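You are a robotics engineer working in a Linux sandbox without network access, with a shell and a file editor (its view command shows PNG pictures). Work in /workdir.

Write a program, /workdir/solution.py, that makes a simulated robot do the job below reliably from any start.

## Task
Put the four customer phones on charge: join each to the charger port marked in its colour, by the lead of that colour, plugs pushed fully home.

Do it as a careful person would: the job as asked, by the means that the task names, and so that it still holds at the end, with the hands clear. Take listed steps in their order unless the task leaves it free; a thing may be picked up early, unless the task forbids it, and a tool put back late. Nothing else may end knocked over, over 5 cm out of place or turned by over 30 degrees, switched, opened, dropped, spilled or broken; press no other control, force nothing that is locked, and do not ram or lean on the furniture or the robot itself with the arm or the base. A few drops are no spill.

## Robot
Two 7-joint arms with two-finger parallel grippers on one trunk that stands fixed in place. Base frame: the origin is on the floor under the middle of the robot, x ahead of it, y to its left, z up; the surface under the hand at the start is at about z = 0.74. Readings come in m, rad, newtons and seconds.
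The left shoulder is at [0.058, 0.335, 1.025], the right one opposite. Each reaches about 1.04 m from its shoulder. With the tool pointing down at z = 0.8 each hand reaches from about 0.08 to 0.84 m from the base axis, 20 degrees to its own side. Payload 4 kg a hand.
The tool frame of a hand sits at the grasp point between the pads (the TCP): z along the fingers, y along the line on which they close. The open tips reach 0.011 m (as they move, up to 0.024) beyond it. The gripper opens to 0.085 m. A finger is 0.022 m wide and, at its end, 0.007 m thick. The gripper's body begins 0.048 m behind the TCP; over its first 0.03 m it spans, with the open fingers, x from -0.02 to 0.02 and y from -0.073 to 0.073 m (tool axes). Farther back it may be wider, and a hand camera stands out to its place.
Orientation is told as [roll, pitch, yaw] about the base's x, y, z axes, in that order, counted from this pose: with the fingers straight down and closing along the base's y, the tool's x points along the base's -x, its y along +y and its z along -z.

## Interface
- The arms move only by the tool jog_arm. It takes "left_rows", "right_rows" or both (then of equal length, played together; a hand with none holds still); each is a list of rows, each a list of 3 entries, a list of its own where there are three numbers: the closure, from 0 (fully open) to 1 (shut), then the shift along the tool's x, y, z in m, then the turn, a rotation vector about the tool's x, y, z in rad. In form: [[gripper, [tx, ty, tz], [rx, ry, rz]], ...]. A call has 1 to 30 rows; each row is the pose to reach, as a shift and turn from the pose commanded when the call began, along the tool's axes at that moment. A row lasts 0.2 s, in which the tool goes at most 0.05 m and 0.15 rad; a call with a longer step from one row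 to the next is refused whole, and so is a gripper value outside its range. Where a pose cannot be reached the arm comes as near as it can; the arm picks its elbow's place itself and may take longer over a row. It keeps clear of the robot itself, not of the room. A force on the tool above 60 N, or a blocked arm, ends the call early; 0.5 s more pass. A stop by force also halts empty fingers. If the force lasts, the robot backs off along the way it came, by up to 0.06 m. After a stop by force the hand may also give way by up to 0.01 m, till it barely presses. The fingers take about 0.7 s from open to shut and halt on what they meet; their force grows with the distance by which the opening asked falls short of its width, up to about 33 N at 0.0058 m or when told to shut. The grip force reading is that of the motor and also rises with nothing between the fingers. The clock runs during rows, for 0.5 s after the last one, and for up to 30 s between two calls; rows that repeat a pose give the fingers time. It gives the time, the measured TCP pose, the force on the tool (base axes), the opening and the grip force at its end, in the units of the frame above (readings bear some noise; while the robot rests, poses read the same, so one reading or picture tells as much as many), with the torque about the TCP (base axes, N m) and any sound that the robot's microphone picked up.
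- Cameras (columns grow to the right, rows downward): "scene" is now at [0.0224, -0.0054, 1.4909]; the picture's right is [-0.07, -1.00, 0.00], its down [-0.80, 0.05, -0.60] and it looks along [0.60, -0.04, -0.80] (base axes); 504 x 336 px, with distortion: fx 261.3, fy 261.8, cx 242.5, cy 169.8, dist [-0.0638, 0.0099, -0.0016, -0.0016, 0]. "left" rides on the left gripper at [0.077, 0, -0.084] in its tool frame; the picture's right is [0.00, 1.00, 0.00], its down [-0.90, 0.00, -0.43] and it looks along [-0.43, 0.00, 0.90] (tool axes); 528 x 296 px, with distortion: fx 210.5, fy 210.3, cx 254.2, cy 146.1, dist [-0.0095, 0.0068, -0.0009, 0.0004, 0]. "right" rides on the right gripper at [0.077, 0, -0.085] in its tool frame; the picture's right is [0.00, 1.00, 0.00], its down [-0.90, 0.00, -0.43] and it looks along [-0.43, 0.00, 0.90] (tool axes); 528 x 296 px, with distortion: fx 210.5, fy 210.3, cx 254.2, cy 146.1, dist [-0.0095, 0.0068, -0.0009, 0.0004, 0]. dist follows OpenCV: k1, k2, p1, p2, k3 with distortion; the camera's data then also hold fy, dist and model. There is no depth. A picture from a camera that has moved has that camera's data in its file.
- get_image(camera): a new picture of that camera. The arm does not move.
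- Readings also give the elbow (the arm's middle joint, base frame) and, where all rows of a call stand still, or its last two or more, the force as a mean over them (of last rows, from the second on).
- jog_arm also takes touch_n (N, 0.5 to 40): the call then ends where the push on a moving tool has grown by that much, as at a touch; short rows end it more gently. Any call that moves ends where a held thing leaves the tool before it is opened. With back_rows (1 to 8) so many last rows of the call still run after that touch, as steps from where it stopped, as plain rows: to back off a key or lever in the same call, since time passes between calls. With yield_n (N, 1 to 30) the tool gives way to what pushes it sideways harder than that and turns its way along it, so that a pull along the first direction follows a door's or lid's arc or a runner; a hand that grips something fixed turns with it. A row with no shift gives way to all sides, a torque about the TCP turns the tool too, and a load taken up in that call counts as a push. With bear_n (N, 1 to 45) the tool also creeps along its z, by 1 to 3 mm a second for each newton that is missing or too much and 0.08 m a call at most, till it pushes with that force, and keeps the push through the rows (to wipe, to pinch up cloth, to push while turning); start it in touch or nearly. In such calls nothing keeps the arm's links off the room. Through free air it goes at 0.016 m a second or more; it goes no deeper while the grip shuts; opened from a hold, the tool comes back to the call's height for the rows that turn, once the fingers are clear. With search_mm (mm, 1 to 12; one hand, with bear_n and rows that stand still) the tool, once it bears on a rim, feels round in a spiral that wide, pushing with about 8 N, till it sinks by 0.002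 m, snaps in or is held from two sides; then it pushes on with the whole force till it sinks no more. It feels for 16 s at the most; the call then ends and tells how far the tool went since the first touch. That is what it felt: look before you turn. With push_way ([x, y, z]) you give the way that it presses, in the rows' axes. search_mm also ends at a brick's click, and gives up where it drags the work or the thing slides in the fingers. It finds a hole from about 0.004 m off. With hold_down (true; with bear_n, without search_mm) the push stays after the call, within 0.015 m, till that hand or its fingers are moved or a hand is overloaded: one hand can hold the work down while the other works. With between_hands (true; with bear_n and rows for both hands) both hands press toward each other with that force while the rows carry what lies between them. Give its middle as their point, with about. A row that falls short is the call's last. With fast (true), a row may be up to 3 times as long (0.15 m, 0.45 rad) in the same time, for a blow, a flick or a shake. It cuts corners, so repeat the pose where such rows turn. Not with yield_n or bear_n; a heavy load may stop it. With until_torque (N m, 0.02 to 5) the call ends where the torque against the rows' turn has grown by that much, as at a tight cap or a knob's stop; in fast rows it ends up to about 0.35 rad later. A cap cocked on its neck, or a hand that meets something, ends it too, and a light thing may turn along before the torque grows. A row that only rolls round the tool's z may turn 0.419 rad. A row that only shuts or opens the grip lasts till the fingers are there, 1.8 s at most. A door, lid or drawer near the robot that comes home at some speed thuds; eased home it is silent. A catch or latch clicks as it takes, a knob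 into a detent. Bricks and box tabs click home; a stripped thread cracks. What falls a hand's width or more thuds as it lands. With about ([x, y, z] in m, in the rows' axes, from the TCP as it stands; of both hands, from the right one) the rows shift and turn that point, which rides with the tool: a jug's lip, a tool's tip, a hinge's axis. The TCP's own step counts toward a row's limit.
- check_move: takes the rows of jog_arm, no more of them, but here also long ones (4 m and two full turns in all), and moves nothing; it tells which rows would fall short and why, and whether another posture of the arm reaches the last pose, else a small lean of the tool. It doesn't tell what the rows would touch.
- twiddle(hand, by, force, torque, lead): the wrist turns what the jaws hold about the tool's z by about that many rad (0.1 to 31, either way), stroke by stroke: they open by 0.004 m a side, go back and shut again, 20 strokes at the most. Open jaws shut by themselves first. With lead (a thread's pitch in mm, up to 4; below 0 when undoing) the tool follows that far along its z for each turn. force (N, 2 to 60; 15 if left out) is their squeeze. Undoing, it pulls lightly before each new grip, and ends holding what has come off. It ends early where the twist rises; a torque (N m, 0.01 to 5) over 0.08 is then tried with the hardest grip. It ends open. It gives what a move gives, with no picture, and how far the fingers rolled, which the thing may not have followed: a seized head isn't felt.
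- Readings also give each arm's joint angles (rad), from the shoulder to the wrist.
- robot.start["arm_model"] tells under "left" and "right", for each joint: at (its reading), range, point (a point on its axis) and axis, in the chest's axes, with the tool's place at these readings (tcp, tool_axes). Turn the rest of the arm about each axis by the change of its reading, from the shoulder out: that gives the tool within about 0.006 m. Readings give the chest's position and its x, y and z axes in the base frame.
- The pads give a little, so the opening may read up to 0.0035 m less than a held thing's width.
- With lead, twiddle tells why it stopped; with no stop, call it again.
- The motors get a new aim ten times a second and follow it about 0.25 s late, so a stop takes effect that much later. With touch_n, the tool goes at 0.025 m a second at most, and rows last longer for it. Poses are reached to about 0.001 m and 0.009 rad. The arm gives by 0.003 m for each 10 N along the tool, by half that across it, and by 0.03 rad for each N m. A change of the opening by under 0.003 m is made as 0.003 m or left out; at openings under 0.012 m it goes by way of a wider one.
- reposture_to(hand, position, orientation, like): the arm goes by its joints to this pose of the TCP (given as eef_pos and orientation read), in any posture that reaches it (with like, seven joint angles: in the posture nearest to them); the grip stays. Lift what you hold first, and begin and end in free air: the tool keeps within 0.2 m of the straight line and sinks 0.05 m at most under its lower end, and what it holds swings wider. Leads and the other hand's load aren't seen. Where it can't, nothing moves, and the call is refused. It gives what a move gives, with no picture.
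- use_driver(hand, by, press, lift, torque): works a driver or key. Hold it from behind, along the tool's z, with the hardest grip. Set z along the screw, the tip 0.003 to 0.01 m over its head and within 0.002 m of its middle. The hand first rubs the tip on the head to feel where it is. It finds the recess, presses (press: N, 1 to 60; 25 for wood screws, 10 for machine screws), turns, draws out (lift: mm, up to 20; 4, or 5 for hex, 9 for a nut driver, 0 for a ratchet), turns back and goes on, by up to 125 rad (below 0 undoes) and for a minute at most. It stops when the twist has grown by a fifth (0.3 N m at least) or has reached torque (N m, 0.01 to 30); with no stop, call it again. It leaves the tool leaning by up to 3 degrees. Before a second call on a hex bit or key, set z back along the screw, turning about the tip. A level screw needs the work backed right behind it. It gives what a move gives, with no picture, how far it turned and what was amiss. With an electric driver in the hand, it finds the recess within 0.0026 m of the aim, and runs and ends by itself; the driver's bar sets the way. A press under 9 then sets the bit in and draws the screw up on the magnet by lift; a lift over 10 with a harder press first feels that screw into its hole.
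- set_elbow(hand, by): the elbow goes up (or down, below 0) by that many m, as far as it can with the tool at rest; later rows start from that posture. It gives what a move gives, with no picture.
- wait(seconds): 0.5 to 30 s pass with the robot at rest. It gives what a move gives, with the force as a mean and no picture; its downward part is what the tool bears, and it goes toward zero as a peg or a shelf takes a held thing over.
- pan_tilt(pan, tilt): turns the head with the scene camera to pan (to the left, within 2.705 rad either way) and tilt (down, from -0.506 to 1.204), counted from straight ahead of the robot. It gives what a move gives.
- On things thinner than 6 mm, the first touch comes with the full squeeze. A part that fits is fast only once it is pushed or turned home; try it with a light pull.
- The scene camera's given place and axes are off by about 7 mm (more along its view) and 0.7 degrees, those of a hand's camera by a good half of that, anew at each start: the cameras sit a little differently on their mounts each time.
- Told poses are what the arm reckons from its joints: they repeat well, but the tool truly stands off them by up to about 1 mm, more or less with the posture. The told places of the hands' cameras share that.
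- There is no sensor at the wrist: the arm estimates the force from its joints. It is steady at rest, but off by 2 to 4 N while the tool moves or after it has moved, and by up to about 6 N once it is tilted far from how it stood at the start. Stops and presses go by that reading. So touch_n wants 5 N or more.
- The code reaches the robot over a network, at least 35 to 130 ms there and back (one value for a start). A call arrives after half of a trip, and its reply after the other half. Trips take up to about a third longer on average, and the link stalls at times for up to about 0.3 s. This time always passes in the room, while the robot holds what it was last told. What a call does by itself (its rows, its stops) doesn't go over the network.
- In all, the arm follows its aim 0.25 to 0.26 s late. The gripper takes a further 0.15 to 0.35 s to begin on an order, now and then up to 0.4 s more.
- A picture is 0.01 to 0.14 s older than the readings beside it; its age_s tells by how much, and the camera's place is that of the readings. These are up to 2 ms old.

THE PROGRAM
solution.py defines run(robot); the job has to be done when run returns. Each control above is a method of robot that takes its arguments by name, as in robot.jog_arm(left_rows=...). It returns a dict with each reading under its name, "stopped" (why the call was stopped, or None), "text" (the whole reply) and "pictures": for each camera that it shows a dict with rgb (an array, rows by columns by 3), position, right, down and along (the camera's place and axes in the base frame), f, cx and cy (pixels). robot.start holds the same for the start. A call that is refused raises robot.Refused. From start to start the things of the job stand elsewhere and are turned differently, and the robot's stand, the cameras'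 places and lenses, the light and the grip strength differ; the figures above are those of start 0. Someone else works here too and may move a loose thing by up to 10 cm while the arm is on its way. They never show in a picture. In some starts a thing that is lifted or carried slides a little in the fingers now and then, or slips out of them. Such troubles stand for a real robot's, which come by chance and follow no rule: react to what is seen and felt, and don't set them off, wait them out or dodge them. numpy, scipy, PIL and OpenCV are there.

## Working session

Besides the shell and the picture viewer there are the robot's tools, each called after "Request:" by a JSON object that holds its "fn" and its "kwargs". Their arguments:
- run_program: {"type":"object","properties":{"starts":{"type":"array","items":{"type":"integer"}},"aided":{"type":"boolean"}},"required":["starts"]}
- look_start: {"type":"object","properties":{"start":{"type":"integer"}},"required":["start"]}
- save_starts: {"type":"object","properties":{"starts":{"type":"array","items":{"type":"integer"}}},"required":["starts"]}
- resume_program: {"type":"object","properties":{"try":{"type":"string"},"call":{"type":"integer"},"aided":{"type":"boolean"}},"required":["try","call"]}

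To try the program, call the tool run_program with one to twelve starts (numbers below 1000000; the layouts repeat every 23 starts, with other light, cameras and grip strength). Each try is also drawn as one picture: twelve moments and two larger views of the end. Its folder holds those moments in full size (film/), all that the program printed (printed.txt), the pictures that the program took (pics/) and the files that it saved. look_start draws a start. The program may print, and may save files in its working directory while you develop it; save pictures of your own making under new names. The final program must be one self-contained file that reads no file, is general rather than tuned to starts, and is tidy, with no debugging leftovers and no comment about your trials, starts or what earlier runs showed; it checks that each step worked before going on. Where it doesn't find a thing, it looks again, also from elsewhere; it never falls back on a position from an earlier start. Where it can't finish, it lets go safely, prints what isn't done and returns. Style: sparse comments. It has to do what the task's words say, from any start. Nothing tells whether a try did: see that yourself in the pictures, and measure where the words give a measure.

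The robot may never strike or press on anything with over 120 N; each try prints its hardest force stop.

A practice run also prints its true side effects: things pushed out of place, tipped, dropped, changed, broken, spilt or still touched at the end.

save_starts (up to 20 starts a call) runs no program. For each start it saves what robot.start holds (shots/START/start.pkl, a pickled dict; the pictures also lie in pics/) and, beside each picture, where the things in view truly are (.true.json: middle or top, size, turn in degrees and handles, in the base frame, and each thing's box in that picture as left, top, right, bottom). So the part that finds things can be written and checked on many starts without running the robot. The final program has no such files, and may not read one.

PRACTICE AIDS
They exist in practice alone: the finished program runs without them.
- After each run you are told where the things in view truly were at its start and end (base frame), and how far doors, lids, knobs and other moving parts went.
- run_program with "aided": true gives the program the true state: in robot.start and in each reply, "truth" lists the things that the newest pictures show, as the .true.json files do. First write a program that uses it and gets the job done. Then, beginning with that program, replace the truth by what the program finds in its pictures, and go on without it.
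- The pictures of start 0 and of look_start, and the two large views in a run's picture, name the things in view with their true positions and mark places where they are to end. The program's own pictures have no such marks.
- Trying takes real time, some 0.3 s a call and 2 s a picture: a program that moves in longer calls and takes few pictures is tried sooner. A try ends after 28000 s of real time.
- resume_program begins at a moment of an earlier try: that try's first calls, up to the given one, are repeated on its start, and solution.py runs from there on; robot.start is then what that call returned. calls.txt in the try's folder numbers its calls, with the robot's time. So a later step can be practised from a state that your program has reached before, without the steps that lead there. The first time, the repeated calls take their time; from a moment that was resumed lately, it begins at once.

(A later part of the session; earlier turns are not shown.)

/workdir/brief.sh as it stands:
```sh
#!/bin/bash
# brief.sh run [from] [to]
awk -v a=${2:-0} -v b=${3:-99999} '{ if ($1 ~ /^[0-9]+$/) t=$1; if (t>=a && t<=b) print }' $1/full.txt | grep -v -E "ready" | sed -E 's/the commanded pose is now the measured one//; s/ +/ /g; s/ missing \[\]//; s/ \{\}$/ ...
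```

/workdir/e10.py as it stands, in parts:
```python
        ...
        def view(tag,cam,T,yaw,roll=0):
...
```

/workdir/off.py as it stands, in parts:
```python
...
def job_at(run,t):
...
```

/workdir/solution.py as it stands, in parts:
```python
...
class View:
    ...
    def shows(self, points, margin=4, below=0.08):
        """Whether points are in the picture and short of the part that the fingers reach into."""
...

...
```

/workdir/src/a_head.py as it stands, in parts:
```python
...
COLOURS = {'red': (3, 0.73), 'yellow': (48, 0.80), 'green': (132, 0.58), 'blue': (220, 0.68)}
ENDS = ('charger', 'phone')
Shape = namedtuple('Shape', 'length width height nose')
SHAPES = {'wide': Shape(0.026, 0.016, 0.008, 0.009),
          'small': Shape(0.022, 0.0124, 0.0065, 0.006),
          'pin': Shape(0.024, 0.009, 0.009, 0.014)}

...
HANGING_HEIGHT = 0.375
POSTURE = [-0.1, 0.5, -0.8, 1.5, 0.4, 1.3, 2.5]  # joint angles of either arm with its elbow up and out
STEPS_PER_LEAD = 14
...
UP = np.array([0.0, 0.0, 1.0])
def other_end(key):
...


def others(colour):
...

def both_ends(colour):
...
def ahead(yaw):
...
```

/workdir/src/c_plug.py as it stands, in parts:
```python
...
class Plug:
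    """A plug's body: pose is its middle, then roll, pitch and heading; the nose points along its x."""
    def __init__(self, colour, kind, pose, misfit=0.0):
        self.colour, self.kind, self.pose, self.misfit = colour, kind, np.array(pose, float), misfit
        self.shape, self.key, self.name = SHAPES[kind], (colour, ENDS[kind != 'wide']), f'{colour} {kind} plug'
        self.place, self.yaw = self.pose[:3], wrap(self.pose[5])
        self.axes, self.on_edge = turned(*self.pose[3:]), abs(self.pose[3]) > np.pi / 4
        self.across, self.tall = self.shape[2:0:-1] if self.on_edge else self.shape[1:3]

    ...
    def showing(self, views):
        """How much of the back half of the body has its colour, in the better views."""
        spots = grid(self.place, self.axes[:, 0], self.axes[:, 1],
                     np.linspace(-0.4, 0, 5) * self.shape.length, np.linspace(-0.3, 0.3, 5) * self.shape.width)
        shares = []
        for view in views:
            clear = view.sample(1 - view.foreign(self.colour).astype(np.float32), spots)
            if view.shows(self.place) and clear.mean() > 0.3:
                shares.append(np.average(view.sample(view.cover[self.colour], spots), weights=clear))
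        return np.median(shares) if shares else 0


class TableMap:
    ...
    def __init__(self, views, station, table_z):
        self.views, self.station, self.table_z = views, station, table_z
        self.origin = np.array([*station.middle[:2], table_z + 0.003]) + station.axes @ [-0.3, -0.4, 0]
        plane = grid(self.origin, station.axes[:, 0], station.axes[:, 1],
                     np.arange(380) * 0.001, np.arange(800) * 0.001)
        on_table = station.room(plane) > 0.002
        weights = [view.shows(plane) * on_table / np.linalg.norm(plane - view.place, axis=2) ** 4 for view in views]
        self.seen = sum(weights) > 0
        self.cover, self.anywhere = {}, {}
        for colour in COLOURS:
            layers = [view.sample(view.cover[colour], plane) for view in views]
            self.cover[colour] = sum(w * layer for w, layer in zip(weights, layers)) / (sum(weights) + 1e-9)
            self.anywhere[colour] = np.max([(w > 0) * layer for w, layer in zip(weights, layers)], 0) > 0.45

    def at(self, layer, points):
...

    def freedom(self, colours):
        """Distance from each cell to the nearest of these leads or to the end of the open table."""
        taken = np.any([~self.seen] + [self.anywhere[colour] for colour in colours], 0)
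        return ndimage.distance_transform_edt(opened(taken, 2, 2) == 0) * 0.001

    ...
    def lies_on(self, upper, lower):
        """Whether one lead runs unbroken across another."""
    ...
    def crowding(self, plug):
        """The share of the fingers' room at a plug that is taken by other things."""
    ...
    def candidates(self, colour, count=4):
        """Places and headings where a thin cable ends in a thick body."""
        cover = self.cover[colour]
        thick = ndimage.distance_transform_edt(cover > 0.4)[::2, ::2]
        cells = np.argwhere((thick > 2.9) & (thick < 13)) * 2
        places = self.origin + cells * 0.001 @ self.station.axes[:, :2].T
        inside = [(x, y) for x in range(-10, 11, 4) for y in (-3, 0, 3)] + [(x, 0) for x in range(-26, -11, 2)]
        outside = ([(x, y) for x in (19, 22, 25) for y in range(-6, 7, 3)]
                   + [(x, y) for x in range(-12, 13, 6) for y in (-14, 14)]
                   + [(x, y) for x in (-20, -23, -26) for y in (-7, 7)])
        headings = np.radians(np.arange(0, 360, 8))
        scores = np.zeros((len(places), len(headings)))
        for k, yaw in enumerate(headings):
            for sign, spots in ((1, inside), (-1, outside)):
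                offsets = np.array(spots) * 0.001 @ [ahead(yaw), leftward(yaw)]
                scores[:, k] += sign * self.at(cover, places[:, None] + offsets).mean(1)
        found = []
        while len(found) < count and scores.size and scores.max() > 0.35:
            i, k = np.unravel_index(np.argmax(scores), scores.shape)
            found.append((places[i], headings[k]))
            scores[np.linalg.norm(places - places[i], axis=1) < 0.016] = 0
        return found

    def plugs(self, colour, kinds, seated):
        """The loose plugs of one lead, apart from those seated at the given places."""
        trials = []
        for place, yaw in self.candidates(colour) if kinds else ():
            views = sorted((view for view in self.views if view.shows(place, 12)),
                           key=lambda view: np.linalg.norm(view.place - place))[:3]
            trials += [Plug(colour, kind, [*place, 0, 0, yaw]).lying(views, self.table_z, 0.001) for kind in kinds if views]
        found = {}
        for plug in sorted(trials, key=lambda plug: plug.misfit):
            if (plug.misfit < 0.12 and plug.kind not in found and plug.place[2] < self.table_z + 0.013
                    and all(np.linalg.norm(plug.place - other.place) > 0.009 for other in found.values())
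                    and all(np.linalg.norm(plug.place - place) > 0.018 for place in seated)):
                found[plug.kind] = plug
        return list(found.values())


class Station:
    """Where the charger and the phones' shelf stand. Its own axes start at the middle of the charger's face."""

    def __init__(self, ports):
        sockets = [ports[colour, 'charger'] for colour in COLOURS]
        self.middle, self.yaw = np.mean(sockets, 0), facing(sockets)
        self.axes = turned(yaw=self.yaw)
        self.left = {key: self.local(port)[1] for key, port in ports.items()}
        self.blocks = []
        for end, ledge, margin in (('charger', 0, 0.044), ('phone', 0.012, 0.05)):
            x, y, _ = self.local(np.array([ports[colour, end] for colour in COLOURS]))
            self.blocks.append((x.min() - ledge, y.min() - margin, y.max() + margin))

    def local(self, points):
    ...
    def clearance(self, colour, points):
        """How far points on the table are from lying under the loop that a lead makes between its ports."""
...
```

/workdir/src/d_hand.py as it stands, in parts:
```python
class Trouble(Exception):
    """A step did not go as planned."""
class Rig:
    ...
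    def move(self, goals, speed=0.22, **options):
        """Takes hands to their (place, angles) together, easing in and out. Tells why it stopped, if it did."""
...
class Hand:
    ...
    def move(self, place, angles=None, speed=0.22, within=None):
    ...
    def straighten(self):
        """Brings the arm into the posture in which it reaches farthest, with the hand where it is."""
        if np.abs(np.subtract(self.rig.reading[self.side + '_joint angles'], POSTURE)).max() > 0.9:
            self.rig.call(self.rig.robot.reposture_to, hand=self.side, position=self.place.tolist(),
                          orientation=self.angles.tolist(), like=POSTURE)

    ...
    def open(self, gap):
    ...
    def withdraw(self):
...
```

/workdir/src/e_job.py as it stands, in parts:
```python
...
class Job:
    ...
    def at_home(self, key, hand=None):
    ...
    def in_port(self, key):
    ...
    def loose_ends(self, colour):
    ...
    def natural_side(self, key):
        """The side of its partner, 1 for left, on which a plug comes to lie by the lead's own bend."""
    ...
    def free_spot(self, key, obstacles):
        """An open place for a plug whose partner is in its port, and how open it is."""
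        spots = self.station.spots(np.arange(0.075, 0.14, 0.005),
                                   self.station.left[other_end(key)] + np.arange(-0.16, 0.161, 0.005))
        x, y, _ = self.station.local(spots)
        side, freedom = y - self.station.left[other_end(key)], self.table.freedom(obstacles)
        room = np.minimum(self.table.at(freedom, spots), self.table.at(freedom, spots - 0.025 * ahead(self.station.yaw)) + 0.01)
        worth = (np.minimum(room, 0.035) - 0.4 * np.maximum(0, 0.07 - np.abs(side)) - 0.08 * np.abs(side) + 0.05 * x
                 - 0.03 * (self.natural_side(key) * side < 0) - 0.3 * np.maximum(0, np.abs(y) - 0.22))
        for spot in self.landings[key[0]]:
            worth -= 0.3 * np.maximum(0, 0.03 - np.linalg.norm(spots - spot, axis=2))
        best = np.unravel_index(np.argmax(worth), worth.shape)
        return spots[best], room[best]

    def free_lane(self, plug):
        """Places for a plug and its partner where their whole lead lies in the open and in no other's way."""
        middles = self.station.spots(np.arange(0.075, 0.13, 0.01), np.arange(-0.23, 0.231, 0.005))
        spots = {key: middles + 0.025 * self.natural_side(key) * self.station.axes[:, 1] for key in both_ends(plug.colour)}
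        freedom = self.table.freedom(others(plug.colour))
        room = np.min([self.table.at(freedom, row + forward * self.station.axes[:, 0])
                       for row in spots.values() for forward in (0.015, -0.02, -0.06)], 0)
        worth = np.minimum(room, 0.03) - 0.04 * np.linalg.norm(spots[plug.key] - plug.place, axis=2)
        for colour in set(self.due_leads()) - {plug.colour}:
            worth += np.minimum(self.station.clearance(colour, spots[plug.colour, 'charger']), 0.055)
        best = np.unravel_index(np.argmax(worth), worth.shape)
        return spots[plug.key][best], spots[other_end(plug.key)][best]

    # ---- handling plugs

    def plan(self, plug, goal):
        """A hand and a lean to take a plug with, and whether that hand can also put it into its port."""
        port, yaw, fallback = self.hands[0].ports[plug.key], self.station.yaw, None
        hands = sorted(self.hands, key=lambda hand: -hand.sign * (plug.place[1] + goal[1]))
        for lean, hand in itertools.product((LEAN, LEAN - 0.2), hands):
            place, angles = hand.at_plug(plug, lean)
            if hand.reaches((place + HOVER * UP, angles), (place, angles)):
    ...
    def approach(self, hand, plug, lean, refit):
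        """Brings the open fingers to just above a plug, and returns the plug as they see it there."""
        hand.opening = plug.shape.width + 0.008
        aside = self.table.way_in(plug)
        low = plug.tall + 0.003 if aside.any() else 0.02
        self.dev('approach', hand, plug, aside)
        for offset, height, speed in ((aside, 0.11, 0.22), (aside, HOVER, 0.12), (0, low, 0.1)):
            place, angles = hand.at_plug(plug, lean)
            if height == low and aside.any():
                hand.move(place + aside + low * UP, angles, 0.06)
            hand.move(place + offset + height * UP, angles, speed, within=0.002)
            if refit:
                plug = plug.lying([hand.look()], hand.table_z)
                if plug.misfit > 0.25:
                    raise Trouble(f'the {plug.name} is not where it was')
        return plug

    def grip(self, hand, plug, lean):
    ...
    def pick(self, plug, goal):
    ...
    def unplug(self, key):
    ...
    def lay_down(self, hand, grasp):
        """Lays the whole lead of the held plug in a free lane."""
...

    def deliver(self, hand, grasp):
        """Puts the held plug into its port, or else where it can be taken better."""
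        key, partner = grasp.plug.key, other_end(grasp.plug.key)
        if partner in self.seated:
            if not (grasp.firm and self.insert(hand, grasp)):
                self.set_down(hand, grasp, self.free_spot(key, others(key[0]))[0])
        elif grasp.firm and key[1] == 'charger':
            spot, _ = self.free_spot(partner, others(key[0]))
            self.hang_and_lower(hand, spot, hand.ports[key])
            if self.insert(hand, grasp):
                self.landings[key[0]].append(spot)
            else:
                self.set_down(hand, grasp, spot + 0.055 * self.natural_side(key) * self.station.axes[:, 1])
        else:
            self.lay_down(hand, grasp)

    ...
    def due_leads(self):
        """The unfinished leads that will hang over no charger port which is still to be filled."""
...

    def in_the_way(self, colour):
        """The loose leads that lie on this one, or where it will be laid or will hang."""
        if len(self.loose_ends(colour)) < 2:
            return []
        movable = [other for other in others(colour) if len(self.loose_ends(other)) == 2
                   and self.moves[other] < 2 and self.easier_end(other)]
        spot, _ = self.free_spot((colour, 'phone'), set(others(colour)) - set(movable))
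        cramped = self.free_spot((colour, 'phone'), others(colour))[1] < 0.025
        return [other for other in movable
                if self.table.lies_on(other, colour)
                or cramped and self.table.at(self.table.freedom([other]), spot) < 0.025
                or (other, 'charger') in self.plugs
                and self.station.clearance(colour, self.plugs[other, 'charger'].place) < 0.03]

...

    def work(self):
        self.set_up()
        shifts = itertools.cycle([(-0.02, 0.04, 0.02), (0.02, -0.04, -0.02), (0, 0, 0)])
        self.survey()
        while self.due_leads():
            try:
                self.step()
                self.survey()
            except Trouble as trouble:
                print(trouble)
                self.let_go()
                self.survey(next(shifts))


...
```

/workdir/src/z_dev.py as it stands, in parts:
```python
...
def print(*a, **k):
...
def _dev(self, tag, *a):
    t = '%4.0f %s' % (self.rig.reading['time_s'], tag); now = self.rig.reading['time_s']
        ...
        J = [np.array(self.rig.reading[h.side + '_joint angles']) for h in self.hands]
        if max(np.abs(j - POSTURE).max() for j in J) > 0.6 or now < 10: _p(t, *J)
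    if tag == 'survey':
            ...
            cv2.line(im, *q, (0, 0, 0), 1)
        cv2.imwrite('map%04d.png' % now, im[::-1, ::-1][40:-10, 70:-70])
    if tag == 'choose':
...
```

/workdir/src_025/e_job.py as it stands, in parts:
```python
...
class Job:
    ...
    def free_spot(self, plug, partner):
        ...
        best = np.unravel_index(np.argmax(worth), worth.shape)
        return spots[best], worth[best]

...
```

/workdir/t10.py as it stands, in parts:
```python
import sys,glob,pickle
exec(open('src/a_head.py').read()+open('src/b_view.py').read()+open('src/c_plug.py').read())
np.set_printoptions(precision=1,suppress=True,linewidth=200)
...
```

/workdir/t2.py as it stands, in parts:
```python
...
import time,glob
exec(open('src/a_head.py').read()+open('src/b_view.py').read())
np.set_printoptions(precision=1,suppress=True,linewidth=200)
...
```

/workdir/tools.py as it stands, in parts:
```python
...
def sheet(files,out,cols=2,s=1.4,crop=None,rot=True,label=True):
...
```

View /workdir/v/a.png

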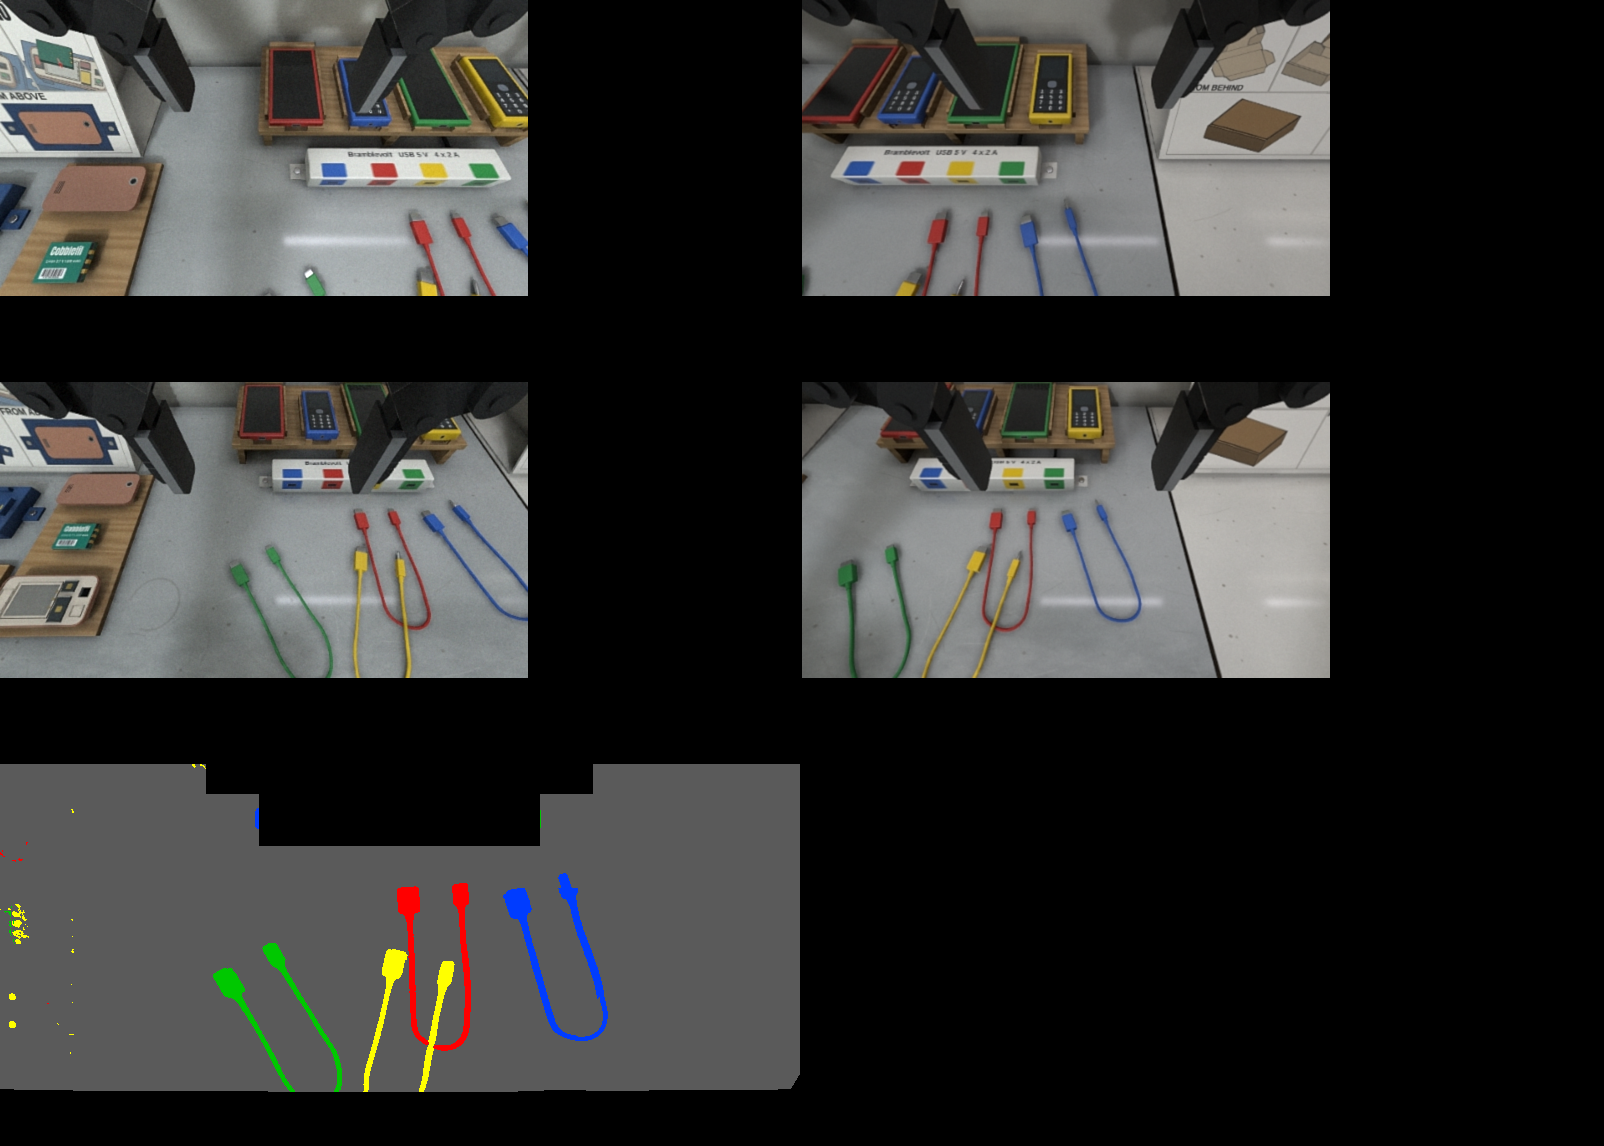

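```bash
cd /workdir && cat > ed.py <<'E'
def sub(f,a,b):
    f='/workdir/src/'+f; s=open(f).read(); assert s.count(a)==1,(f,a,s.count(a)); open(f,'w').write(s.replace(a,b))
def between(f,a,b,new):
    f='/workdir/src/'+f; s=open(f).read(); i=s.index(a); j=s.index(b,i); open(f,'w').write(s[:i]+new+s[j:])
E
python - <<'E'
from ed import *
sub('a_head.py',"POSTURE = [-0.1, 0.5, -0.8, 1.5, 0.4, 1.3, 2.5]  # joint angles of either arm with its elbow up and out","POSTURE = [-1.1, 0.6, -1.5, 2.1, 0.8, 1.0, 2.4]  # joint angles of a parked arm with its elbow out")
sub('a_head.py',"""          'pin': Shape(0.024, 0.009, 0.009, 0.014)}""","""          'pin': Shape(0.024, 0.009, 0.009, 0.014),
          'cable': Shape(0.028, 0.003, 0.003, 0)}""")
sub('d_hand.py',"POSTURE)).max() > 0.9","POSTURE)).max() > 1.2")
sub('c_plug.py',"[-0.3, -0.4, 0]","[-0.3, -0.31, 0]")
sub('c_plug.py',"np.arange(800) * 0.001","np.arange(620) * 0.001")
sub('c_plug.py',"if view.shows(self.place) and clear","if view.shows(self.place, below=0.15) and clear")
sub('c_plug.py',"""    def freedom(self, colours):""","""    def places(self, cells):
        return self.origin + cells * 0.001 @ self.station.axes[:, :2].T

    def freedom(self, colours):""")
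sub('c_plug.py',"""        cells = np.argwhere((thick > 2.9) & (thick < 13)) * 2
        places = self.origin + cells * 0.001 @ self.station.axes[:, :2].T
""","""        places = self.places(np.argwhere((thick > 2.9) & (thick < 13)) * 2)
""")
sub('c_plug.py',"""        return list(found.values())
""","""        return list(found.values())

    def cable(self, colour):
        \"\"\"A stretch of a lead's cable that lies in the open and far from its plugs.\"\"\"
        mask = self.cover[colour] > 0.55
        plugs = ndimage.distance_transform_edt(mask) > 3.5
        places, room = self.places(np.argwhere(mask)), self.freedom(others(colour))[mask]
        worth = np.minimum(room, 0.025) + 0.0002 * np.minimum(ndimage.distance_transform_edt(~plugs)[mask], 120)
        for k in np.argsort(-worth)[::5]:
            near = places[np.linalg.norm(places - places[k], axis=1) < 0.015]
            if len(near) > 40 and room[k] > 0.008:
                spread, axes = np.linalg.eigh(np.cov(near[:, :2].T))
                if spread[0] < 0.002 ** 2:
                    return Plug(colour, 'cable', [*places[k, :2], self.table_z + 0.0015, 0, 0, np.arctan(axes[1, 1] / axes[0, 1])])
""")
sub('c_plug.py',"f'{colour} {kind} plug'","f'{colour} cable' if kind == 'cable' else f'{colour} {kind} plug'")
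sub('c_plug.py',"        self.shape, self.key, self.name = SHAPES[kind], (colour, ENDS[kind != 'wide']), ","        self.shape, self.key = SHAPES[kind], (colour, ENDS[kind != 'wide'])\n        self.name = ")
sub('e_job.py',"return spots[best], room[best]","return spots[best], worth[best]")
between('e_job.py',"    def free_lane(","    # ---- handling plugs",'''    def free_lane(self, plug):
        """Places for a plug and its partner where their whole lead lies in the open and in no other's way."""
        middles = self.station.spots(np.arange(0.075, 0.156, 0.01), np.arange(-0.23, 0.231, 0.005))
        spots = {key: middles + 0.025 * self.natural_side(key) * self.station.axes[:, 1] for key in both_ends(plug.colour)}
        freedom = self.table.freedom(others(plug.colour))
        room = np.min([self.table.at(freedom, row + forward * self.station.axes[:, 0])
                       for row in spots.values() for forward in (0.015, -0.01, -0.035, -0.06)], 0)
        worth = (3 * np.minimum(room, 0.02) + np.minimum(room, 0.035) + 0.05 * self.station.local(middles)[0]
                 - 0.04 * np.linalg.norm(spots[plug.key] - plug.place, axis=2))
        for colour in set(self.due_leads()) - {plug.colour}:
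            worth += 0.5 * np.clip(self.station.clearance(colour, spots[plug.colour, 'charger']), 0, 0.055)
        best = np.unravel_index(np.argmax(worth), worth.shape)
        return spots[plug.key][best], spots[other_end(plug.key)][best]

''')
sub('e_job.py',"        hand.opening = plug.shape.width + 0.008\n        aside","        hand.opening = max(plug.shape.width + 0.008, 0.017)\n        aside")
sub('e_job.py','''    def deliver(self, hand, grasp):''','''    def shake_out(self, colour):
        """Takes a lead by its cable, lets both plugs hang free and draws it out in a free lane."""
        cable = self.table.cable(colour)
        if not cable:
            raise Trouble(f'the {colour} lead cannot be got at')
        spot, way = np.mean(self.free_lane(cable), 0), ahead(self.station.yaw)
        hand, lean, _ = self.plan(cable, spot)
        self.grip(hand, self.approach(hand, cable, lean, False), lean)
        crosswise = np.array([0, 0, self.station.yaw + hand.sign * np.pi / 2])
        self.dev('lay', hand, spot)
        hand.move(hand.place + 0.28 * UP, speed=0.1)
        for back, height in ((0, 0.28), (0, 0.15), (0.1, 0.025)):
            hand.move(spot - back * way + height * UP, crosswise, 0.1)
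        hand.open(0.02)
        hand.withdraw()

    def deliver(self, hand, grasp):''')
between('e_job.py',"    def in_the_way(","    def work(self):",'''    def movable(self, colour):
        return len(self.loose_ends(colour)) == 2 and self.moves[colour] < 3 and self.easier_end(colour) is not None

    def topmost(self, colour):
        for other in others(colour):
            if self.movable(other) and self.table.lies_on(other, colour):
                return other
        return colour

    def in_the_way(self, colour):
        """The loose leads that lie on this one, or where it will be laid or will hang."""
        if len(self.loose_ends(colour)) < 2:
            return []
        movable = [other for other in others(colour) if self.movable(other)]
        spot, _ = self.free_spot((colour, 'phone'), set(others(colour)) - set(movable))
        cramped = self.free_spot((colour, 'phone'), others(colour))[1] < 0.017
        return [other for other in movable
                if self.table.lies_on(other, colour)
                or cramped and self.table.at(self.table.freedom([other]), spot) < 0.03
                or (other, 'charger') in self.plugs
                and self.station.clearance(colour, self.plugs[other, 'charger'].place) < 0.03]

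    def easier_end(self, colour):
        """The plug to take a lead by: the wide one, unless it is hard to get at."""
        return min((self.plugs[key] for key in both_ends(colour) if key in self.plugs), default=None,
                   key=lambda plug: self.table.crowding(plug) + 0.2 * self.misses[plug.key] + 0.15 * (plug.kind != 'wide'))

    def step(self):
        due = self.due_leads()
        blockers = {colour: self.in_the_way(colour) for colour in due}
        colour = min(due, key=lambda c: (len(self.loose_ends(c)), len(set(blockers[c]) & set(due)), len(blockers[c]),
                                         -self.free_spot((c, 'phone'), others(c))[1]))
        self.steps[colour] += 1
        loose, plug = self.loose_ends(colour), self.easier_end(colour)
        self.dev('choose', colour, blockers, plug)
        if blockers[colour]:
            plug = self.easier_end(self.topmost(blockers[colour][0]))
            self.moves[plug.colour] += 1
            self.misses[plug.key] += 1
            return self.lay_down(*self.pick(plug, self.free_lane(plug)[0]))
        if sum(self.misses[key] for key in loose) >= 2:
            for key in loose:
                self.misses[key] = 0
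            return self.shake_out(colour) if len(loose) == 2 else self.deliver(*self.unplug(other_end(loose[0])))
        self.misses[plug.key if plug else loose[0]] += 1
        for key in loose:
            if key not in self.plugs and self.in_port(key):
                return self.deliver(*self.unplug(key))
        if not plug:
            raise Trouble(f'no loose plug of the {colour} lead is in sight')
        self.deliver(*self.pick(plug, self.hands[0].ports[plug.key]))

''')
sub('z_dev.py',"im[::-1, ::-1][40:-10, 70:-70]","im[::-1, ::-1][40:-40]")
sub('z_dev.py',"for j in J) > 0.6 or now < 10","for j in J) > 0.9")
E
cat src/[a-z]_*.py > solution.py
cat > t16.py <<'E'
from off import *
for run,t in (('026_start14',108),('026_start14',482),('026_start14',316),('026_start5',125),('026_start8',105)):
    j=job_at(run,t); L=j.station.local
    due=j.due_leads(); print(run,t,{c:(j.in_the_way(c),round(j.free_spot((c,'phone'),others(c))[1],4)) for c in due},[round(j.at_home(k).showing(j.table.views),2) for k in j.seated])
    for c in COLOURS:
        p=j.easier_end(c); cb=j.table.cable(c)
        if p: print('  ',c,p.kind,L(p.place)[:2]*1000,'lane',[L(x)[:2]*1000 for x in j.free_lane(p)],end=' ')
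        if cb: print('cable',c,L(cb.place)[:2]*1000,round(np.degrees(cb.yaw)))
E
python t16.py
```

```text
026_start14 108 {'red': (['yellow'], np.float64(0.0226)), 'yellow': (['red', 'blue'], np.float64(0.0195))} []
   red wide [-57.3  -8.8] lane [array([-85., 255.]), array([-85., 205.])] cable red [-198.  -62.] -42
   yellow pin [-131.9  -45.5] lane [array([-105.,  -90.]), array([-105.,  -40.])] cable yellow [-223.   33.] -14
   green wide [-140.3  167.9] lane [array([-75., 200.]), array([-75., 150.])] cable green [-223.   61.] 11
   blue wide [ -60.7 -117.4] lane [array([ -75., -200.]), array([ -75., -250.])] cable blue [-171. -207.] 0
026_start14 482 {'yellow': ([], np.float64(0.0256))} [np.float32(1.0), np.float32(0.97), np.float32(0.95), np.float32(0.94)]
cable red [-79. 113.] -43
cable yellow [-191. -108.] -84
   green wide [-140.1  168. ] lane [array([-145.,  170.]), array([-145.,  120.])] cable green [-222.   60.] 11
cable blue [-116.   37.] 80
026_start14 316 {'yellow': (['blue'], np.float64(0.0246)), 'blue': ([], np.float64(0.0238))} [np.float32(0.97), np.float32(0.95)]
cable red [-73. 127.] -47
   yellow wide [-77.3  -7.7] lane [array([-75., -60.]), array([-75., -10.])] cable yellow [-16.  71.] 29
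   green wide [-140.5  167.5] lane [array([-145.,  165.]), array([-145.,  115.])] cable green [-222.   60.] 11
   blue wide [ -60.9 -117.4] lane [array([ -75., -200.]), array([ -75., -250.])] cable blue [-193. -194.] -62
026_start5 125 {'red': (['yellow'], np.float64(0.0097)), 'yellow': (['blue'], np.float64(0.018))} []
   red wide [-62.4 108.7] lane [array([-75., 255.]), array([-75., 205.])] cable red [-183.   52.] 51
   yellow wide [-95.6 -23.4] lane [array([-75., -20.]), array([-75., -70.])] cable yellow [-226.   30.] 14
   green wide [-153.8  159.4] lane [array([-75., 210.]), array([-75., 160.])] cable green [-226.  110.] -2
   blue wide [-123.3 -111.8] lane [array([ -75., -200.]), array([ -75., -250.])] cable blue [-226.  -96.] -9
026_start8 105 {'red': (['green'], np.float64(0.0205)), 'yellow': ([], np.float64(0.0256))} []
   red wide [-49.9 125.5] lane [array([-75., 210.]), array([-75., 160.])] cable red [-181.   77.] -15
   yellow wide [-85.3  -7.9] lane [array([-75., -25.]), array([-75., -75.])] cable yellow [-222.  -74.] -73
   green wide [-152.4  106.7] lane [array([-75., 225.]), array([-75., 175.])] cable green [-226.   40.] 10
   blue wide [ -84.2 -179.8] lane [array([ -75., -200.]), array([ -75., -250.])] cable blue [-195. -254.] 61
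```

```bash
cd /workdir && python - <<'E'
from ed import *
sub('e_job.py',"""        room = np.min([self.table.at(freedom, row + forward * self.station.axes[:, 0])
                       for row in spots.values() for forward in (0.015, -0.01, -0.035, -0.06)], 0)
""","""        room = np.min([self.table.at(freedom, middles + self.station.axes @ [forward, left, 0])
                       for forward in (0.015, -0.01, -0.035, -0.06) for left in (-0.025, -0.008, 0.008, 0.025)], 0)
""")
E
cat src/[a-z]_*.py > solution.py; python t16.py | grep -v ^cable | sed 's/cable.*//' | head -5
```

```text
026_start14 108 {'red': (['yellow'], np.float64(0.0226)), 'yellow': (['red', 'blue'], np.float64(0.0195))} []
   red wide [-57.3  -8.8] lane [array([-85., 255.]), array([-85., 205.])] 
   yellow pin [-131.9  -45.5] lane [array([-85., 205.]), array([-85., 255.])] 
   green wide [-140.3  167.9] lane [array([-75., 200.]), array([-75., 150.])] 
   blue wide [ -60.7 -117.4] lane [array([ -75., -200.]), array([ -75., -250.])] 
```

Request:
{"fn": "run_program", "kwargs": {"starts": [14,10,15,11,12,19], "aided": true}}

```text
start 14: the program ran to its end; ended at 571 s after 430 calls; force stops 0; side effects: none; picture: runs/027_start14/film.png
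truly, at the start (base frame, m): green charging lead middle [0.454, 0.15, 0.742]; green wide plug middle [0.519, 0.218, 0.744], turned -60.0 degrees; green small plug middle [0.545, 0.173, 0.743], turned -60.0 degrees; red charging lead middle [0.514, 0.009, 0.742]; red wide plug middle [0.602, 0.041, 0.744], turned -86.0 degrees; red small plug middle [0.606, -0.011, 0.743], turned -86.0 degrees; yellow charging lead middle [0.444, 0.049, 0.743]; yellow wide plug middle [0.537, 0.055, 0.744], turned -102.0 degrees; yellow pin plug middle [0.53, 0.003, 0.745], turned -102.0 degrees; blue charging lead middle [0.522, -0.121, 0.742]; blue wide plug middle [0.599, -0.067, 0.744], turned -71.0 degrees; blue pin plug middle [0.619, -0.116, 0.744], turned -71.0 degrees; inner frame middle [0.485, 0.442, 0.759], turned -90.0 degrees; teal battery middle [0.569, 0.442, 0.758], turned -90.0 degrees; frame rest middle [0.569, 0.442, 0.75], turned -90.0 degrees; rose gold cover middle [0.651, 0.442, 0.759], turned -90.0 degrees
truly, at the end (base frame, m): green charging lead middle [0.602, -0.038, 0.782]; green wide plug middle [0.646, -0.043, 0.758], turned -93.0 degrees; green small plug middle [0.711, 0.003, 0.794], turned -90.0 degrees; red charging lead middle [0.61, 0.155, 0.768]; red wide plug middle [0.646, 0.081, 0.758], turned -91.0 degrees; red small plug middle [0.711, 0.191, 0.794], turned -88.0 degrees; yellow charging lead middle [0.6, -0.056, 0.762]; yellow wide plug middle [0.646, 0.019, 0.758], turned -90.0 degrees; yellow pin plug middle [0.714, -0.091, 0.798], turned -90.0 degrees; blue charging lead middle [0.6, 0.095, 0.763]; blue wide plug middle [0.646, 0.144, 0.759], turned -90.0 degrees; blue pin plug middle [0.713, 0.097, 0.797], turned -90.0 degrees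; inner frame middle [0.485, 0.442, 0.759], turned -90.0 degrees; teal battery middle [0.569, 0.442, 0.758], turned -90.0 degrees; black charger middle [0.487, -0.496, 0.751], turned -96.0 degrees; frame rest middle [0.569, 0.442, 0.75], turned -90.0 degrees
truly, parts that move: brown return box left side turns from 90 (shut) to 0 (open) degrees: 0 at the start, 0 to 0 on the way, 0 at the end; brown return box left back ear turns from 90 (shut) to 0 (open) degrees: 0 at the start, 0 to 0 on the way, 0 at the end
 571 end todo set() steps 9 8 []

start 10: the program ran to its end; ended at 615 s after 464 calls; force stops 0; side effects: none; picture: runs/027_start10/film.png
truly, at the start (base frame, m): green charging lead middle [0.437, 0.067, 0.742]; green wide plug middle [0.516, 0.116, 0.744], turned -75.0 degrees; green small plug middle [0.531, 0.066, 0.743], turned -75.0 degrees; red charging lead middle [0.513, 0.08, 0.743]; red wide plug middle [0.604, 0.112, 0.744], turned -96.0 degrees; red small plug middle [0.6, 0.06, 0.743], turned -96.0 degrees; yellow charging lead middle [0.51, -0.082, 0.742]; yellow wide plug middle [0.586, -0.028, 0.744], turned -71.0 degrees; yellow pin plug middle [0.606, -0.076, 0.744], turned -71.0 degrees; blue charging lead middle [0.519, -0.207, 0.742]; blue wide plug middle [0.593, -0.149, 0.744], turned -68.0 degrees; blue pin plug middle [0.616, -0.196, 0.744], turned -68.0 degrees; yellow customer phone middle [0.783, -0.141, 0.798], turned -90.0 degrees; black charger middle [0.487, -0.546, 0.751], turned -96.0 degrees; leaflet middle [0.794, -0.499, 0.873], turned -90.0 degrees; inner frame middle [0.485, 0.392, 0.759], turned -90.0 degrees
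truly, at the end (base frame, m): green charging lead middle [0.601, -0.071, 0.795]; green wide plug middle [0.646, -0.094, 0.76], turned -91.0 degrees; green small plug middle [0.712, -0.047, 0.795], turned -90.0 degrees; red charging lead middle [0.609, 0.106, 0.772]; red wide plug middle [0.646, 0.031, 0.759], turned -90.0 degrees; red small plug middle [0.711, 0.141, 0.794], turned -90.0 degrees; yellow charging lead middle [0.6, -0.106, 0.764]; yellow wide plug middle [0.646, -0.031, 0.759], turned -89.0 degrees; yellow pin plug middle [0.715, -0.141, 0.798], turned -90.0 degrees; blue charging lead middle [0.6, 0.046, 0.764]; blue wide plug middle [0.646, 0.094, 0.759], turned -90.0 degrees; blue pin plug middle [0.714, 0.047, 0.797], turned -90.0 degrees; inner frame middle [0.485, 0.392, 0.759], turned -90.0 degrees; teal battery middle [0.569, 0.392, 0.758], turned -90.0 degrees; frame rest middle [0.569, 0.392, 0.75], turned -90.0 degrees; shield can middle [0.467, 0.546, 0.757], turned -90.0 degrees
truly, parts that move: brown return box left side turns from 90 (shut) to 0 (open) degrees: 0 at the start, 0 to 0 on the way, 0 at the end; brown return box left back ear turns from 90 (shut) to 0 (open) degrees: 0 at the start, 0 to 0 on the way, 0 at the end; brown return box left front ear turns from 90 (shut) to 0 (open) degrees: -0 at the start, -0 to -0 on the way, -0 at the end
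 615 end todo set() steps 10 8 []

start 15: the program ran to its end; ended at 676 s after 490 calls; force stops 0; side effects: none; picture: runs/027_start15/film.png
truly, at the start (base frame, m): green charging lead middle [0.419, 0.116, 0.742]; green wide plug middle [0.5, 0.161, 0.744], turned -77.0 degrees; green small plug middle [0.513, 0.11, 0.743], turned -77.0 degrees; red charging lead middle [0.52, 0.085, 0.742]; red wide plug middle [0.615, 0.109, 0.744], turned -110.0 degrees; red small plug middle [0.598, 0.06, 0.743], turned -110.0 degrees; yellow charging lead middle [0.5, -0.074, 0.742]; yellow wide plug middle [0.581, -0.028, 0.744], turned -76.0 degrees; yellow pin plug middle [0.597, -0.078, 0.744], turned -76.0 degrees; blue charging lead middle [0.449, -0.136, 0.742]; blue wide plug middle [0.542, -0.124, 0.744], turned -98.0 degrees; blue pin plug middle [0.537, -0.176, 0.744], turned -98.0 degrees; inner frame middle [0.485, 0.392, 0.759], turned -90.0 degrees; teal battery middle [0.569, 0.392, 0.758], turned -90.0 degrees; frame rest middle [0.569, 0.392, 0.75], turned -90.0 degrees; rose gold cover middle [0.651, 0.392, 0.759], turned -90.0 degrees
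truly, at the end (base frame, m): green charging lead middle [0.601, -0.071, 0.796]; green wide plug middle [0.646, -0.093, 0.759], turned -90.0 degrees; green small plug middle [0.712, -0.047, 0.795], turned -90.0 degrees; red charging lead middle [0.637, 0.044, 0.781]; red wide plug middle [0.646, 0.031, 0.759], turned -90.0 degrees; red small plug middle [0.711, 0.141, 0.794], turned -88.0 degrees; yellow charging lead middle [0.603, -0.073, 0.782]; yellow wide plug middle [0.646, -0.03, 0.759], turned -91.0 degrees; yellow pin plug middle [0.713, -0.14, 0.798], turned -91.0 degrees; blue charging lead middle [0.598, 0.047, 0.768]; blue wide plug middle [0.646, 0.094, 0.759], turned -90.0 degrees; blue pin plug middle [0.714, 0.047, 0.797], turned -90.0 degrees; inner frame middle [0.485, 0.392, 0.759], turned -90.0 degrees; teal battery middle [0.569, 0.392, 0.758], turned -90.0 degrees; frame rest middle [0.569, 0.392, 0.75], turned -90.0 degrees; shield can middle [0.467, 0.546, 0.757], turned -90.0 degrees
truly, parts that move: brown return box left side turns from 90 (shut) to 0 (open) degrees: 0 at the start, 0 to 0 on the way, 0 at the end; brown return box left back ear turns from 90 (shut) to 0 (open) degrees: 0 at the start, 0 to 0 on the way, 0 at the end; brown return box left front ear turns from 90 (shut) to 0 (open) degrees: -0 at the start, -0 to -0 on the way, -0 at the end
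the red wide plug has shifted in the fingers
the green wide plug has shifted in the fingers
 676 end todo set() steps 11 8 []

start 11: the program ran to its end; ended at 602 s after 471 calls; force stops 0; side effects: none; picture: runs/027_start11/film.png
truly, at the start (base frame, m): green charging lead middle [0.52, 0.198, 0.742]; green wide plug middle [0.613, 0.206, 0.744], turned -101.0 degrees; green small plug middle [0.603, 0.155, 0.743], turned -101.0 degrees; red charging lead middle [0.495, 0.067, 0.742]; red wide plug middle [0.587, 0.086, 0.744], turned -94.0 degrees; red small plug middle [0.584, 0.034, 0.743], turned -94.0 degrees; yellow charging lead middle [0.468, -0.014, 0.742]; yellow wide plug middle [0.561, -0.005, 0.744], turned -101.0 degrees; yellow pin plug middle [0.555, -0.057, 0.744], turned -101.0 degrees; blue charging lead middle [0.531, -0.165, 0.742]; blue wide plug middle [0.605, -0.108, 0.744], turned -68.0 degrees; blue pin plug middle [0.628, -0.155, 0.744], turned -68.0 degrees; inner frame middle [0.485, 0.392, 0.759], turned -90.0 degrees; teal battery middle [0.569, 0.392, 0.758], turned -90.0 degrees; frame rest middle [0.569, 0.392, 0.75], turned -90.0 degrees; red customer phone middle [0.796, 0.141, 0.795], turned -90.0 degrees
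truly, at the end (base frame, m): green charging lead middle [0.6, -0.072, 0.792]; green wide plug middle [0.646, -0.094, 0.759], turned -90.0 degrees; green small plug middle [0.711, -0.047, 0.794], turned -90.0 degrees; red charging lead middle [0.609, 0.105, 0.77]; red wide plug middle [0.646, 0.031, 0.759], turned -91.0 degrees; red small plug middle [0.71, 0.141, 0.794], turned -89.0 degrees; yellow charging lead middle [0.6, -0.106, 0.763]; yellow wide plug middle [0.646, -0.031, 0.759], turned -89.0 degrees; yellow pin plug middle [0.714, -0.14, 0.798], turned -90.0 degrees; blue charging lead middle [0.599, 0.045, 0.764]; blue wide plug middle [0.645, 0.094, 0.759], turned -90.0 degrees; blue pin plug middle [0.714, 0.047, 0.797], turned -90.0 degrees; inner frame middle [0.485, 0.392, 0.759], turned -90.0 degrees; teal battery middle [0.569, 0.392, 0.758], turned -90.0 degrees; frame rest middle [0.569, 0.392, 0.75], turned -90.0 degrees; shield can middle [0.467, 0.546, 0.757], turned -90.0 degrees
truly, parts that move: brown return box left side turns from 90 (shut) to 0 (open) degrees: 0 at the start, 0 to 0 on the way, 0 at the end; brown return box left back ear turns from 90 (shut) to 0 (open) degrees: 0 at the start, 0 to 0 on the way, 0 at the end
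the blue wide plug has shifted in the fingers
the right hand was stopped: stopped in row 5 (right hand): the held thing left the tool; the commanded pose is now the measured one
 602 end todo set() steps 10 8 []

start 12: the program ran to its end; ended at 550 s after 417 calls; force stops 0; side effects: none; picture: runs/027_start12/film.png
truly, at the start (base frame, m): green charging lead middle [0.495, 0.024, 0.744]; green wide plug middle [0.572, 0.078, 0.744], turned -71.0 degrees; green small plug middle [0.587, 0.028, 0.743], turned -70.0 degrees; red charging lead middle [0.519, -0.037, 0.743]; red wide plug middle [0.612, -0.031, 0.744], turned -101.0 degrees; red small plug middle [0.602, -0.08, 0.743], turned -102.0 degrees; yellow charging lead middle [0.447, -0.115, 0.742]; yellow wide plug middle [0.538, -0.093, 0.744], turned -93.0 degrees; yellow pin plug middle [0.539, -0.145, 0.744], turned -93.0 degrees; blue charging lead middle [0.464, -0.242, 0.742]; blue wide plug middle [0.557, -0.234, 0.744], turned -101.0 degrees; blue pin plug middle [0.551, -0.286, 0.744], turned -101.0 degrees; inner frame middle [0.485, 0.292, 0.759], turned -90.0 degrees; teal battery middle [0.569, 0.292, 0.758], turned -90.0 degrees; frame rest middle [0.569, 0.292, 0.75], turned -90.0 degrees; rose gold cover middle [0.651, 0.292, 0.759], turned -90.0 degrees
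truly, at the end (base frame, m): green charging lead middle [0.601, -0.161, 0.788]; green wide plug middle [0.647, -0.193, 0.759], turned -90.0 degrees; green small plug middle [0.712, -0.146, 0.794], turned -90.0 degrees; red charging lead middle [0.61, 0.005, 0.771]; red wide plug middle [0.646, -0.068, 0.759], turned -90.0 degrees; red small plug middle [0.712, 0.041, 0.795], turned -90.0 degrees; yellow charging lead middle [0.6, -0.205, 0.763]; yellow wide plug middle [0.647, -0.131, 0.759], turned -90.0 degrees; yellow pin plug middle [0.715, -0.241, 0.798], turned -90.0 degrees; blue charging lead middle [0.6, -0.054, 0.766]; blue wide plug middle [0.645, -0.006, 0.759], turned -90.0 degrees; blue pin plug middle [0.714, -0.052, 0.798], turned -90.0 degrees; shield can middle [0.467, 0.446, 0.757], turned -90.0 degrees; inner frame middle [0.485, 0.292, 0.759], turned -90.0 degrees; yellow sim card middle [0.511, 0.446, 0.756], turned -90.0 degrees; small parts rest middle [0.489, 0.47, 0.748], turned -90.0 degrees
 550 end todo set() steps 9 8 []

start 19: the program ran to its end; ended at 485 s after 390 calls; force stops 0; side effects: none; picture: runs/027_start19/film.png
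truly, at the start (base frame, m): green charging lead middle [0.511, 0.21, 0.742]; green wide plug middle [0.599, 0.18, 0.744], turned -125.0 degrees; green small plug middle [0.57, 0.137, 0.743], turned -125.0 degrees; red charging lead middle [0.508, -0.02, 0.743]; red wide plug middle [0.58, 0.041, 0.744], turned -65.0 degrees; red small plug middle [0.6, -0.007, 0.743], turned -66.0 degrees; yellow charging lead middle [0.485, -0.02, 0.744]; yellow wide plug middle [0.573, -0.054, 0.745], turned -126.0 degrees; yellow pin plug middle [0.544, -0.097, 0.745], turned -126.0 degrees; blue charging lead middle [0.561, -0.234, 0.742]; blue wide plug middle [0.648, -0.198, 0.744], turned -83.0 degrees; blue pin plug middle [0.657, -0.249, 0.744], turned -83.0 degrees; yellow customer phone middle [0.783, -0.141, 0.798], turned -90.0 degrees; inner frame middle [0.485, 0.392, 0.759], turned -90.0 degrees; teal battery middle [0.569, 0.392, 0.758], turned -90.0 degrees; red customer phone middle [0.796, 0.141, 0.795], turned -90.0 degrees
truly, at the end (base frame, m): green charging lead middle [0.601, -0.074, 0.794]; green wide plug middle [0.646, -0.094, 0.759], turned -91.0 degrees; green small plug middle [0.712, -0.047, 0.795], turned -90.0 degrees; red charging lead middle [0.612, 0.106, 0.768]; red wide plug middle [0.646, 0.031, 0.759], turned -90.0 degrees; red small plug middle [0.712, 0.142, 0.795], turned -90.0 degrees; yellow charging lead middle [0.6, -0.106, 0.763]; yellow wide plug middle [0.646, -0.031, 0.759], turned -89.0 degrees; yellow pin plug middle [0.714, -0.141, 0.798], turned -90.0 degrees; blue charging lead middle [0.6, 0.045, 0.765]; blue wide plug middle [0.645, 0.094, 0.759], turned -90.0 degrees; blue pin plug middle [0.714, 0.047, 0.797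], turned -90.0 degrees; inner frame middle [0.485, 0.392, 0.759], turned -90.0 degrees; teal battery middle [0.569, 0.392, 0.758], turned -90.0 degrees; frame rest middle [0.569, 0.392, 0.75], turned -90.0 degrees; shield can middle [0.467, 0.546, 0.757], turned -90.0 degrees
truly, parts that move: brown return box left side turns from 90 (shut) to 0 (open) degrees: 0 at the start, 0 to 0 on the way, 0 at the end; brown return box left back ear turns from 90 (shut) to 0 (open) degrees: 0 at the start, 0 to 0 on the way, 0 at the end; brown return box left front ear turns from 90 (shut) to 0 (open) degrees: -0 at the start, -0 to -0 on the way, -0 at the end
 485 end todo set() steps 8 8 []
```

```bash
cd /workdir && ./brief.sh runs/027_start15 | grep -v -E "SNAP|survey showing in|hover|lifted" | cut -c1-120 | head -32; ./brief.sh runs/027_start11 | grep -B4 -A3 -E "STOP" | cut -c1-130; grep -h -E "NOSNAP|park|LOOSE" runs/027_*/full.txt | cut -c1-100; grep -h "showing" runs/027_*/full.txt | awk '{if($5<m||m=="")m=$5; if($7>M)M=$7} END{print m,M}'
python - <<'E'
import glob
from tools import *
fs=sorted(glob.glob('runs/027_start15/map*.png'))[1:]+[sorted(glob.glob(f'runs/027_start{s}/map*.png'))[-1] for s in (14,10,11)]
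sheet(fs,'v/a.png',cols=4,s=0.55,rot=False)
E
```

```text
 98 choose yellow wide [-79.3 -26.1] yaw 14 crowd 0.00 {'red': ['yellow'], 'yellow': ['blue']}
 115 lay right [ -75. -250.]
 125 set_down right [ -75. -200.]
 148 choose yellow wide [-79.2 -26. ] yaw 14 crowd 0.00
 166 lay right [ -75. -101.1]
 179 staged gap 16.1 true [-0.9 1.4 0.5] p-2 ends [-1.2 -0.3]
 206 choose yellow pin [-64.2 -95.2] yaw -9 crowd 0.00
 227 staged gap 8.8 true [0.4 1.2 0.8] p-0 ends [0.1 1.8]
 255 choose red wide [-44.8 110.9] yaw -20 crowd 0.00 {'green': ['red']}
 272 lay left [-125. -38.8]
 286 staged gap 16.1 true [-0.4 0. -0.9] p4 ends [-2.9 0.7]
 !! the red wide plug has shifted in the fingers
 286 set_down left [-125. 16.2]
 309 choose red wide [-125.1 15.8] yaw -1 crowd 0.00
 326 lay left [-125. -38.8]
 339 staged gap 16.1 true [-0. 0.8 -0. ] p0 ends [-0.4 1. ]
 364 choose red small [-60.4 -65.3] yaw -32 crowd 0.00
 364 approach overhead 0.006 aside [ -7.9 -12.8 0. ] 0.000
 388 staged gap 11.9 true [-0.2 0.2 -0.1] p-4 ends [0.7 0.8]
 417 choose blue wide [ -75.7 -197.7] yaw -1 crowd 0.00
 432 lay right [-110. 24.]
 448 staged gap 16.1 true [0.2 1.2 0.7] p0 ends [-0.3 1.6]
 474 choose blue pin [-79.3 21.6] yaw -25 crowd 0.00
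 474 approach overhead 0.078 aside [-5.1 14.1 0. ] 0.000
 495 staged gap 8.8 true [ 0.6 0.5 -0.1] p-0 ends [0.1 4. ]
 522 choose green wide [-158.7 162.1] yaw 12 crowd 0.00
 538 lay left [ -95. -164.1]
 554 staged gap 16.1 true [-2.2 -0.4 -1.9] p0 ends [-6. -3.4]
 !! the green wide plug has shifted in the fingers
 554 set_down left [ -95. -109.1]
 577 choose green wide [ -97.7 -107.9] yaw -4 crowd 0.00
 593 lay right [ -75. -164.1]
 NOSNAP blue wide plug right -2.0/-1 1.3/0 3.1/2 3.7/5 3.9/9 3.9/14 4.0/17 4.1/20 4.3/24 5.1/28 7.1/30 13.6/28 | end [18.6 0.1 2.8
 247 staged gap 16.0 true [-6.2 0.2 -5.4] p-2 ends [-11.1 -10.4]
 !! the blue wide plug has shifted in the fingers
 247 set_down right [-100. 98.9]
 252 STOP right [549.4 99.1 783.2] [ 0.9 2.7 -0.1] gap 0.0 stopped in row 5 (right hand): the held thing left the tool; [] ['deliv
 !! the right hand was stopped: stopped in row 5 (right hand): the held thing left the tool; 
 265 survey showing in 0.96 out 0.11
 265 choose yellow pin [-107.8 -56.8] yaw -11 crowd 0.00
     NOSNAP blue wide plug right -2.0/-1 1.3/0 3.1/2 3.7/5 3.9/9 3.9/14 4.0/17 4.1/20 4.3/24 5.1/28 
 146 park [ 0.9  0.1  1.2  2.1  2.8 -0.6  0.5] [-1.3  0.6 -1.6  2.1  0.9  0.9  2.4]
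0.70 0.11
```

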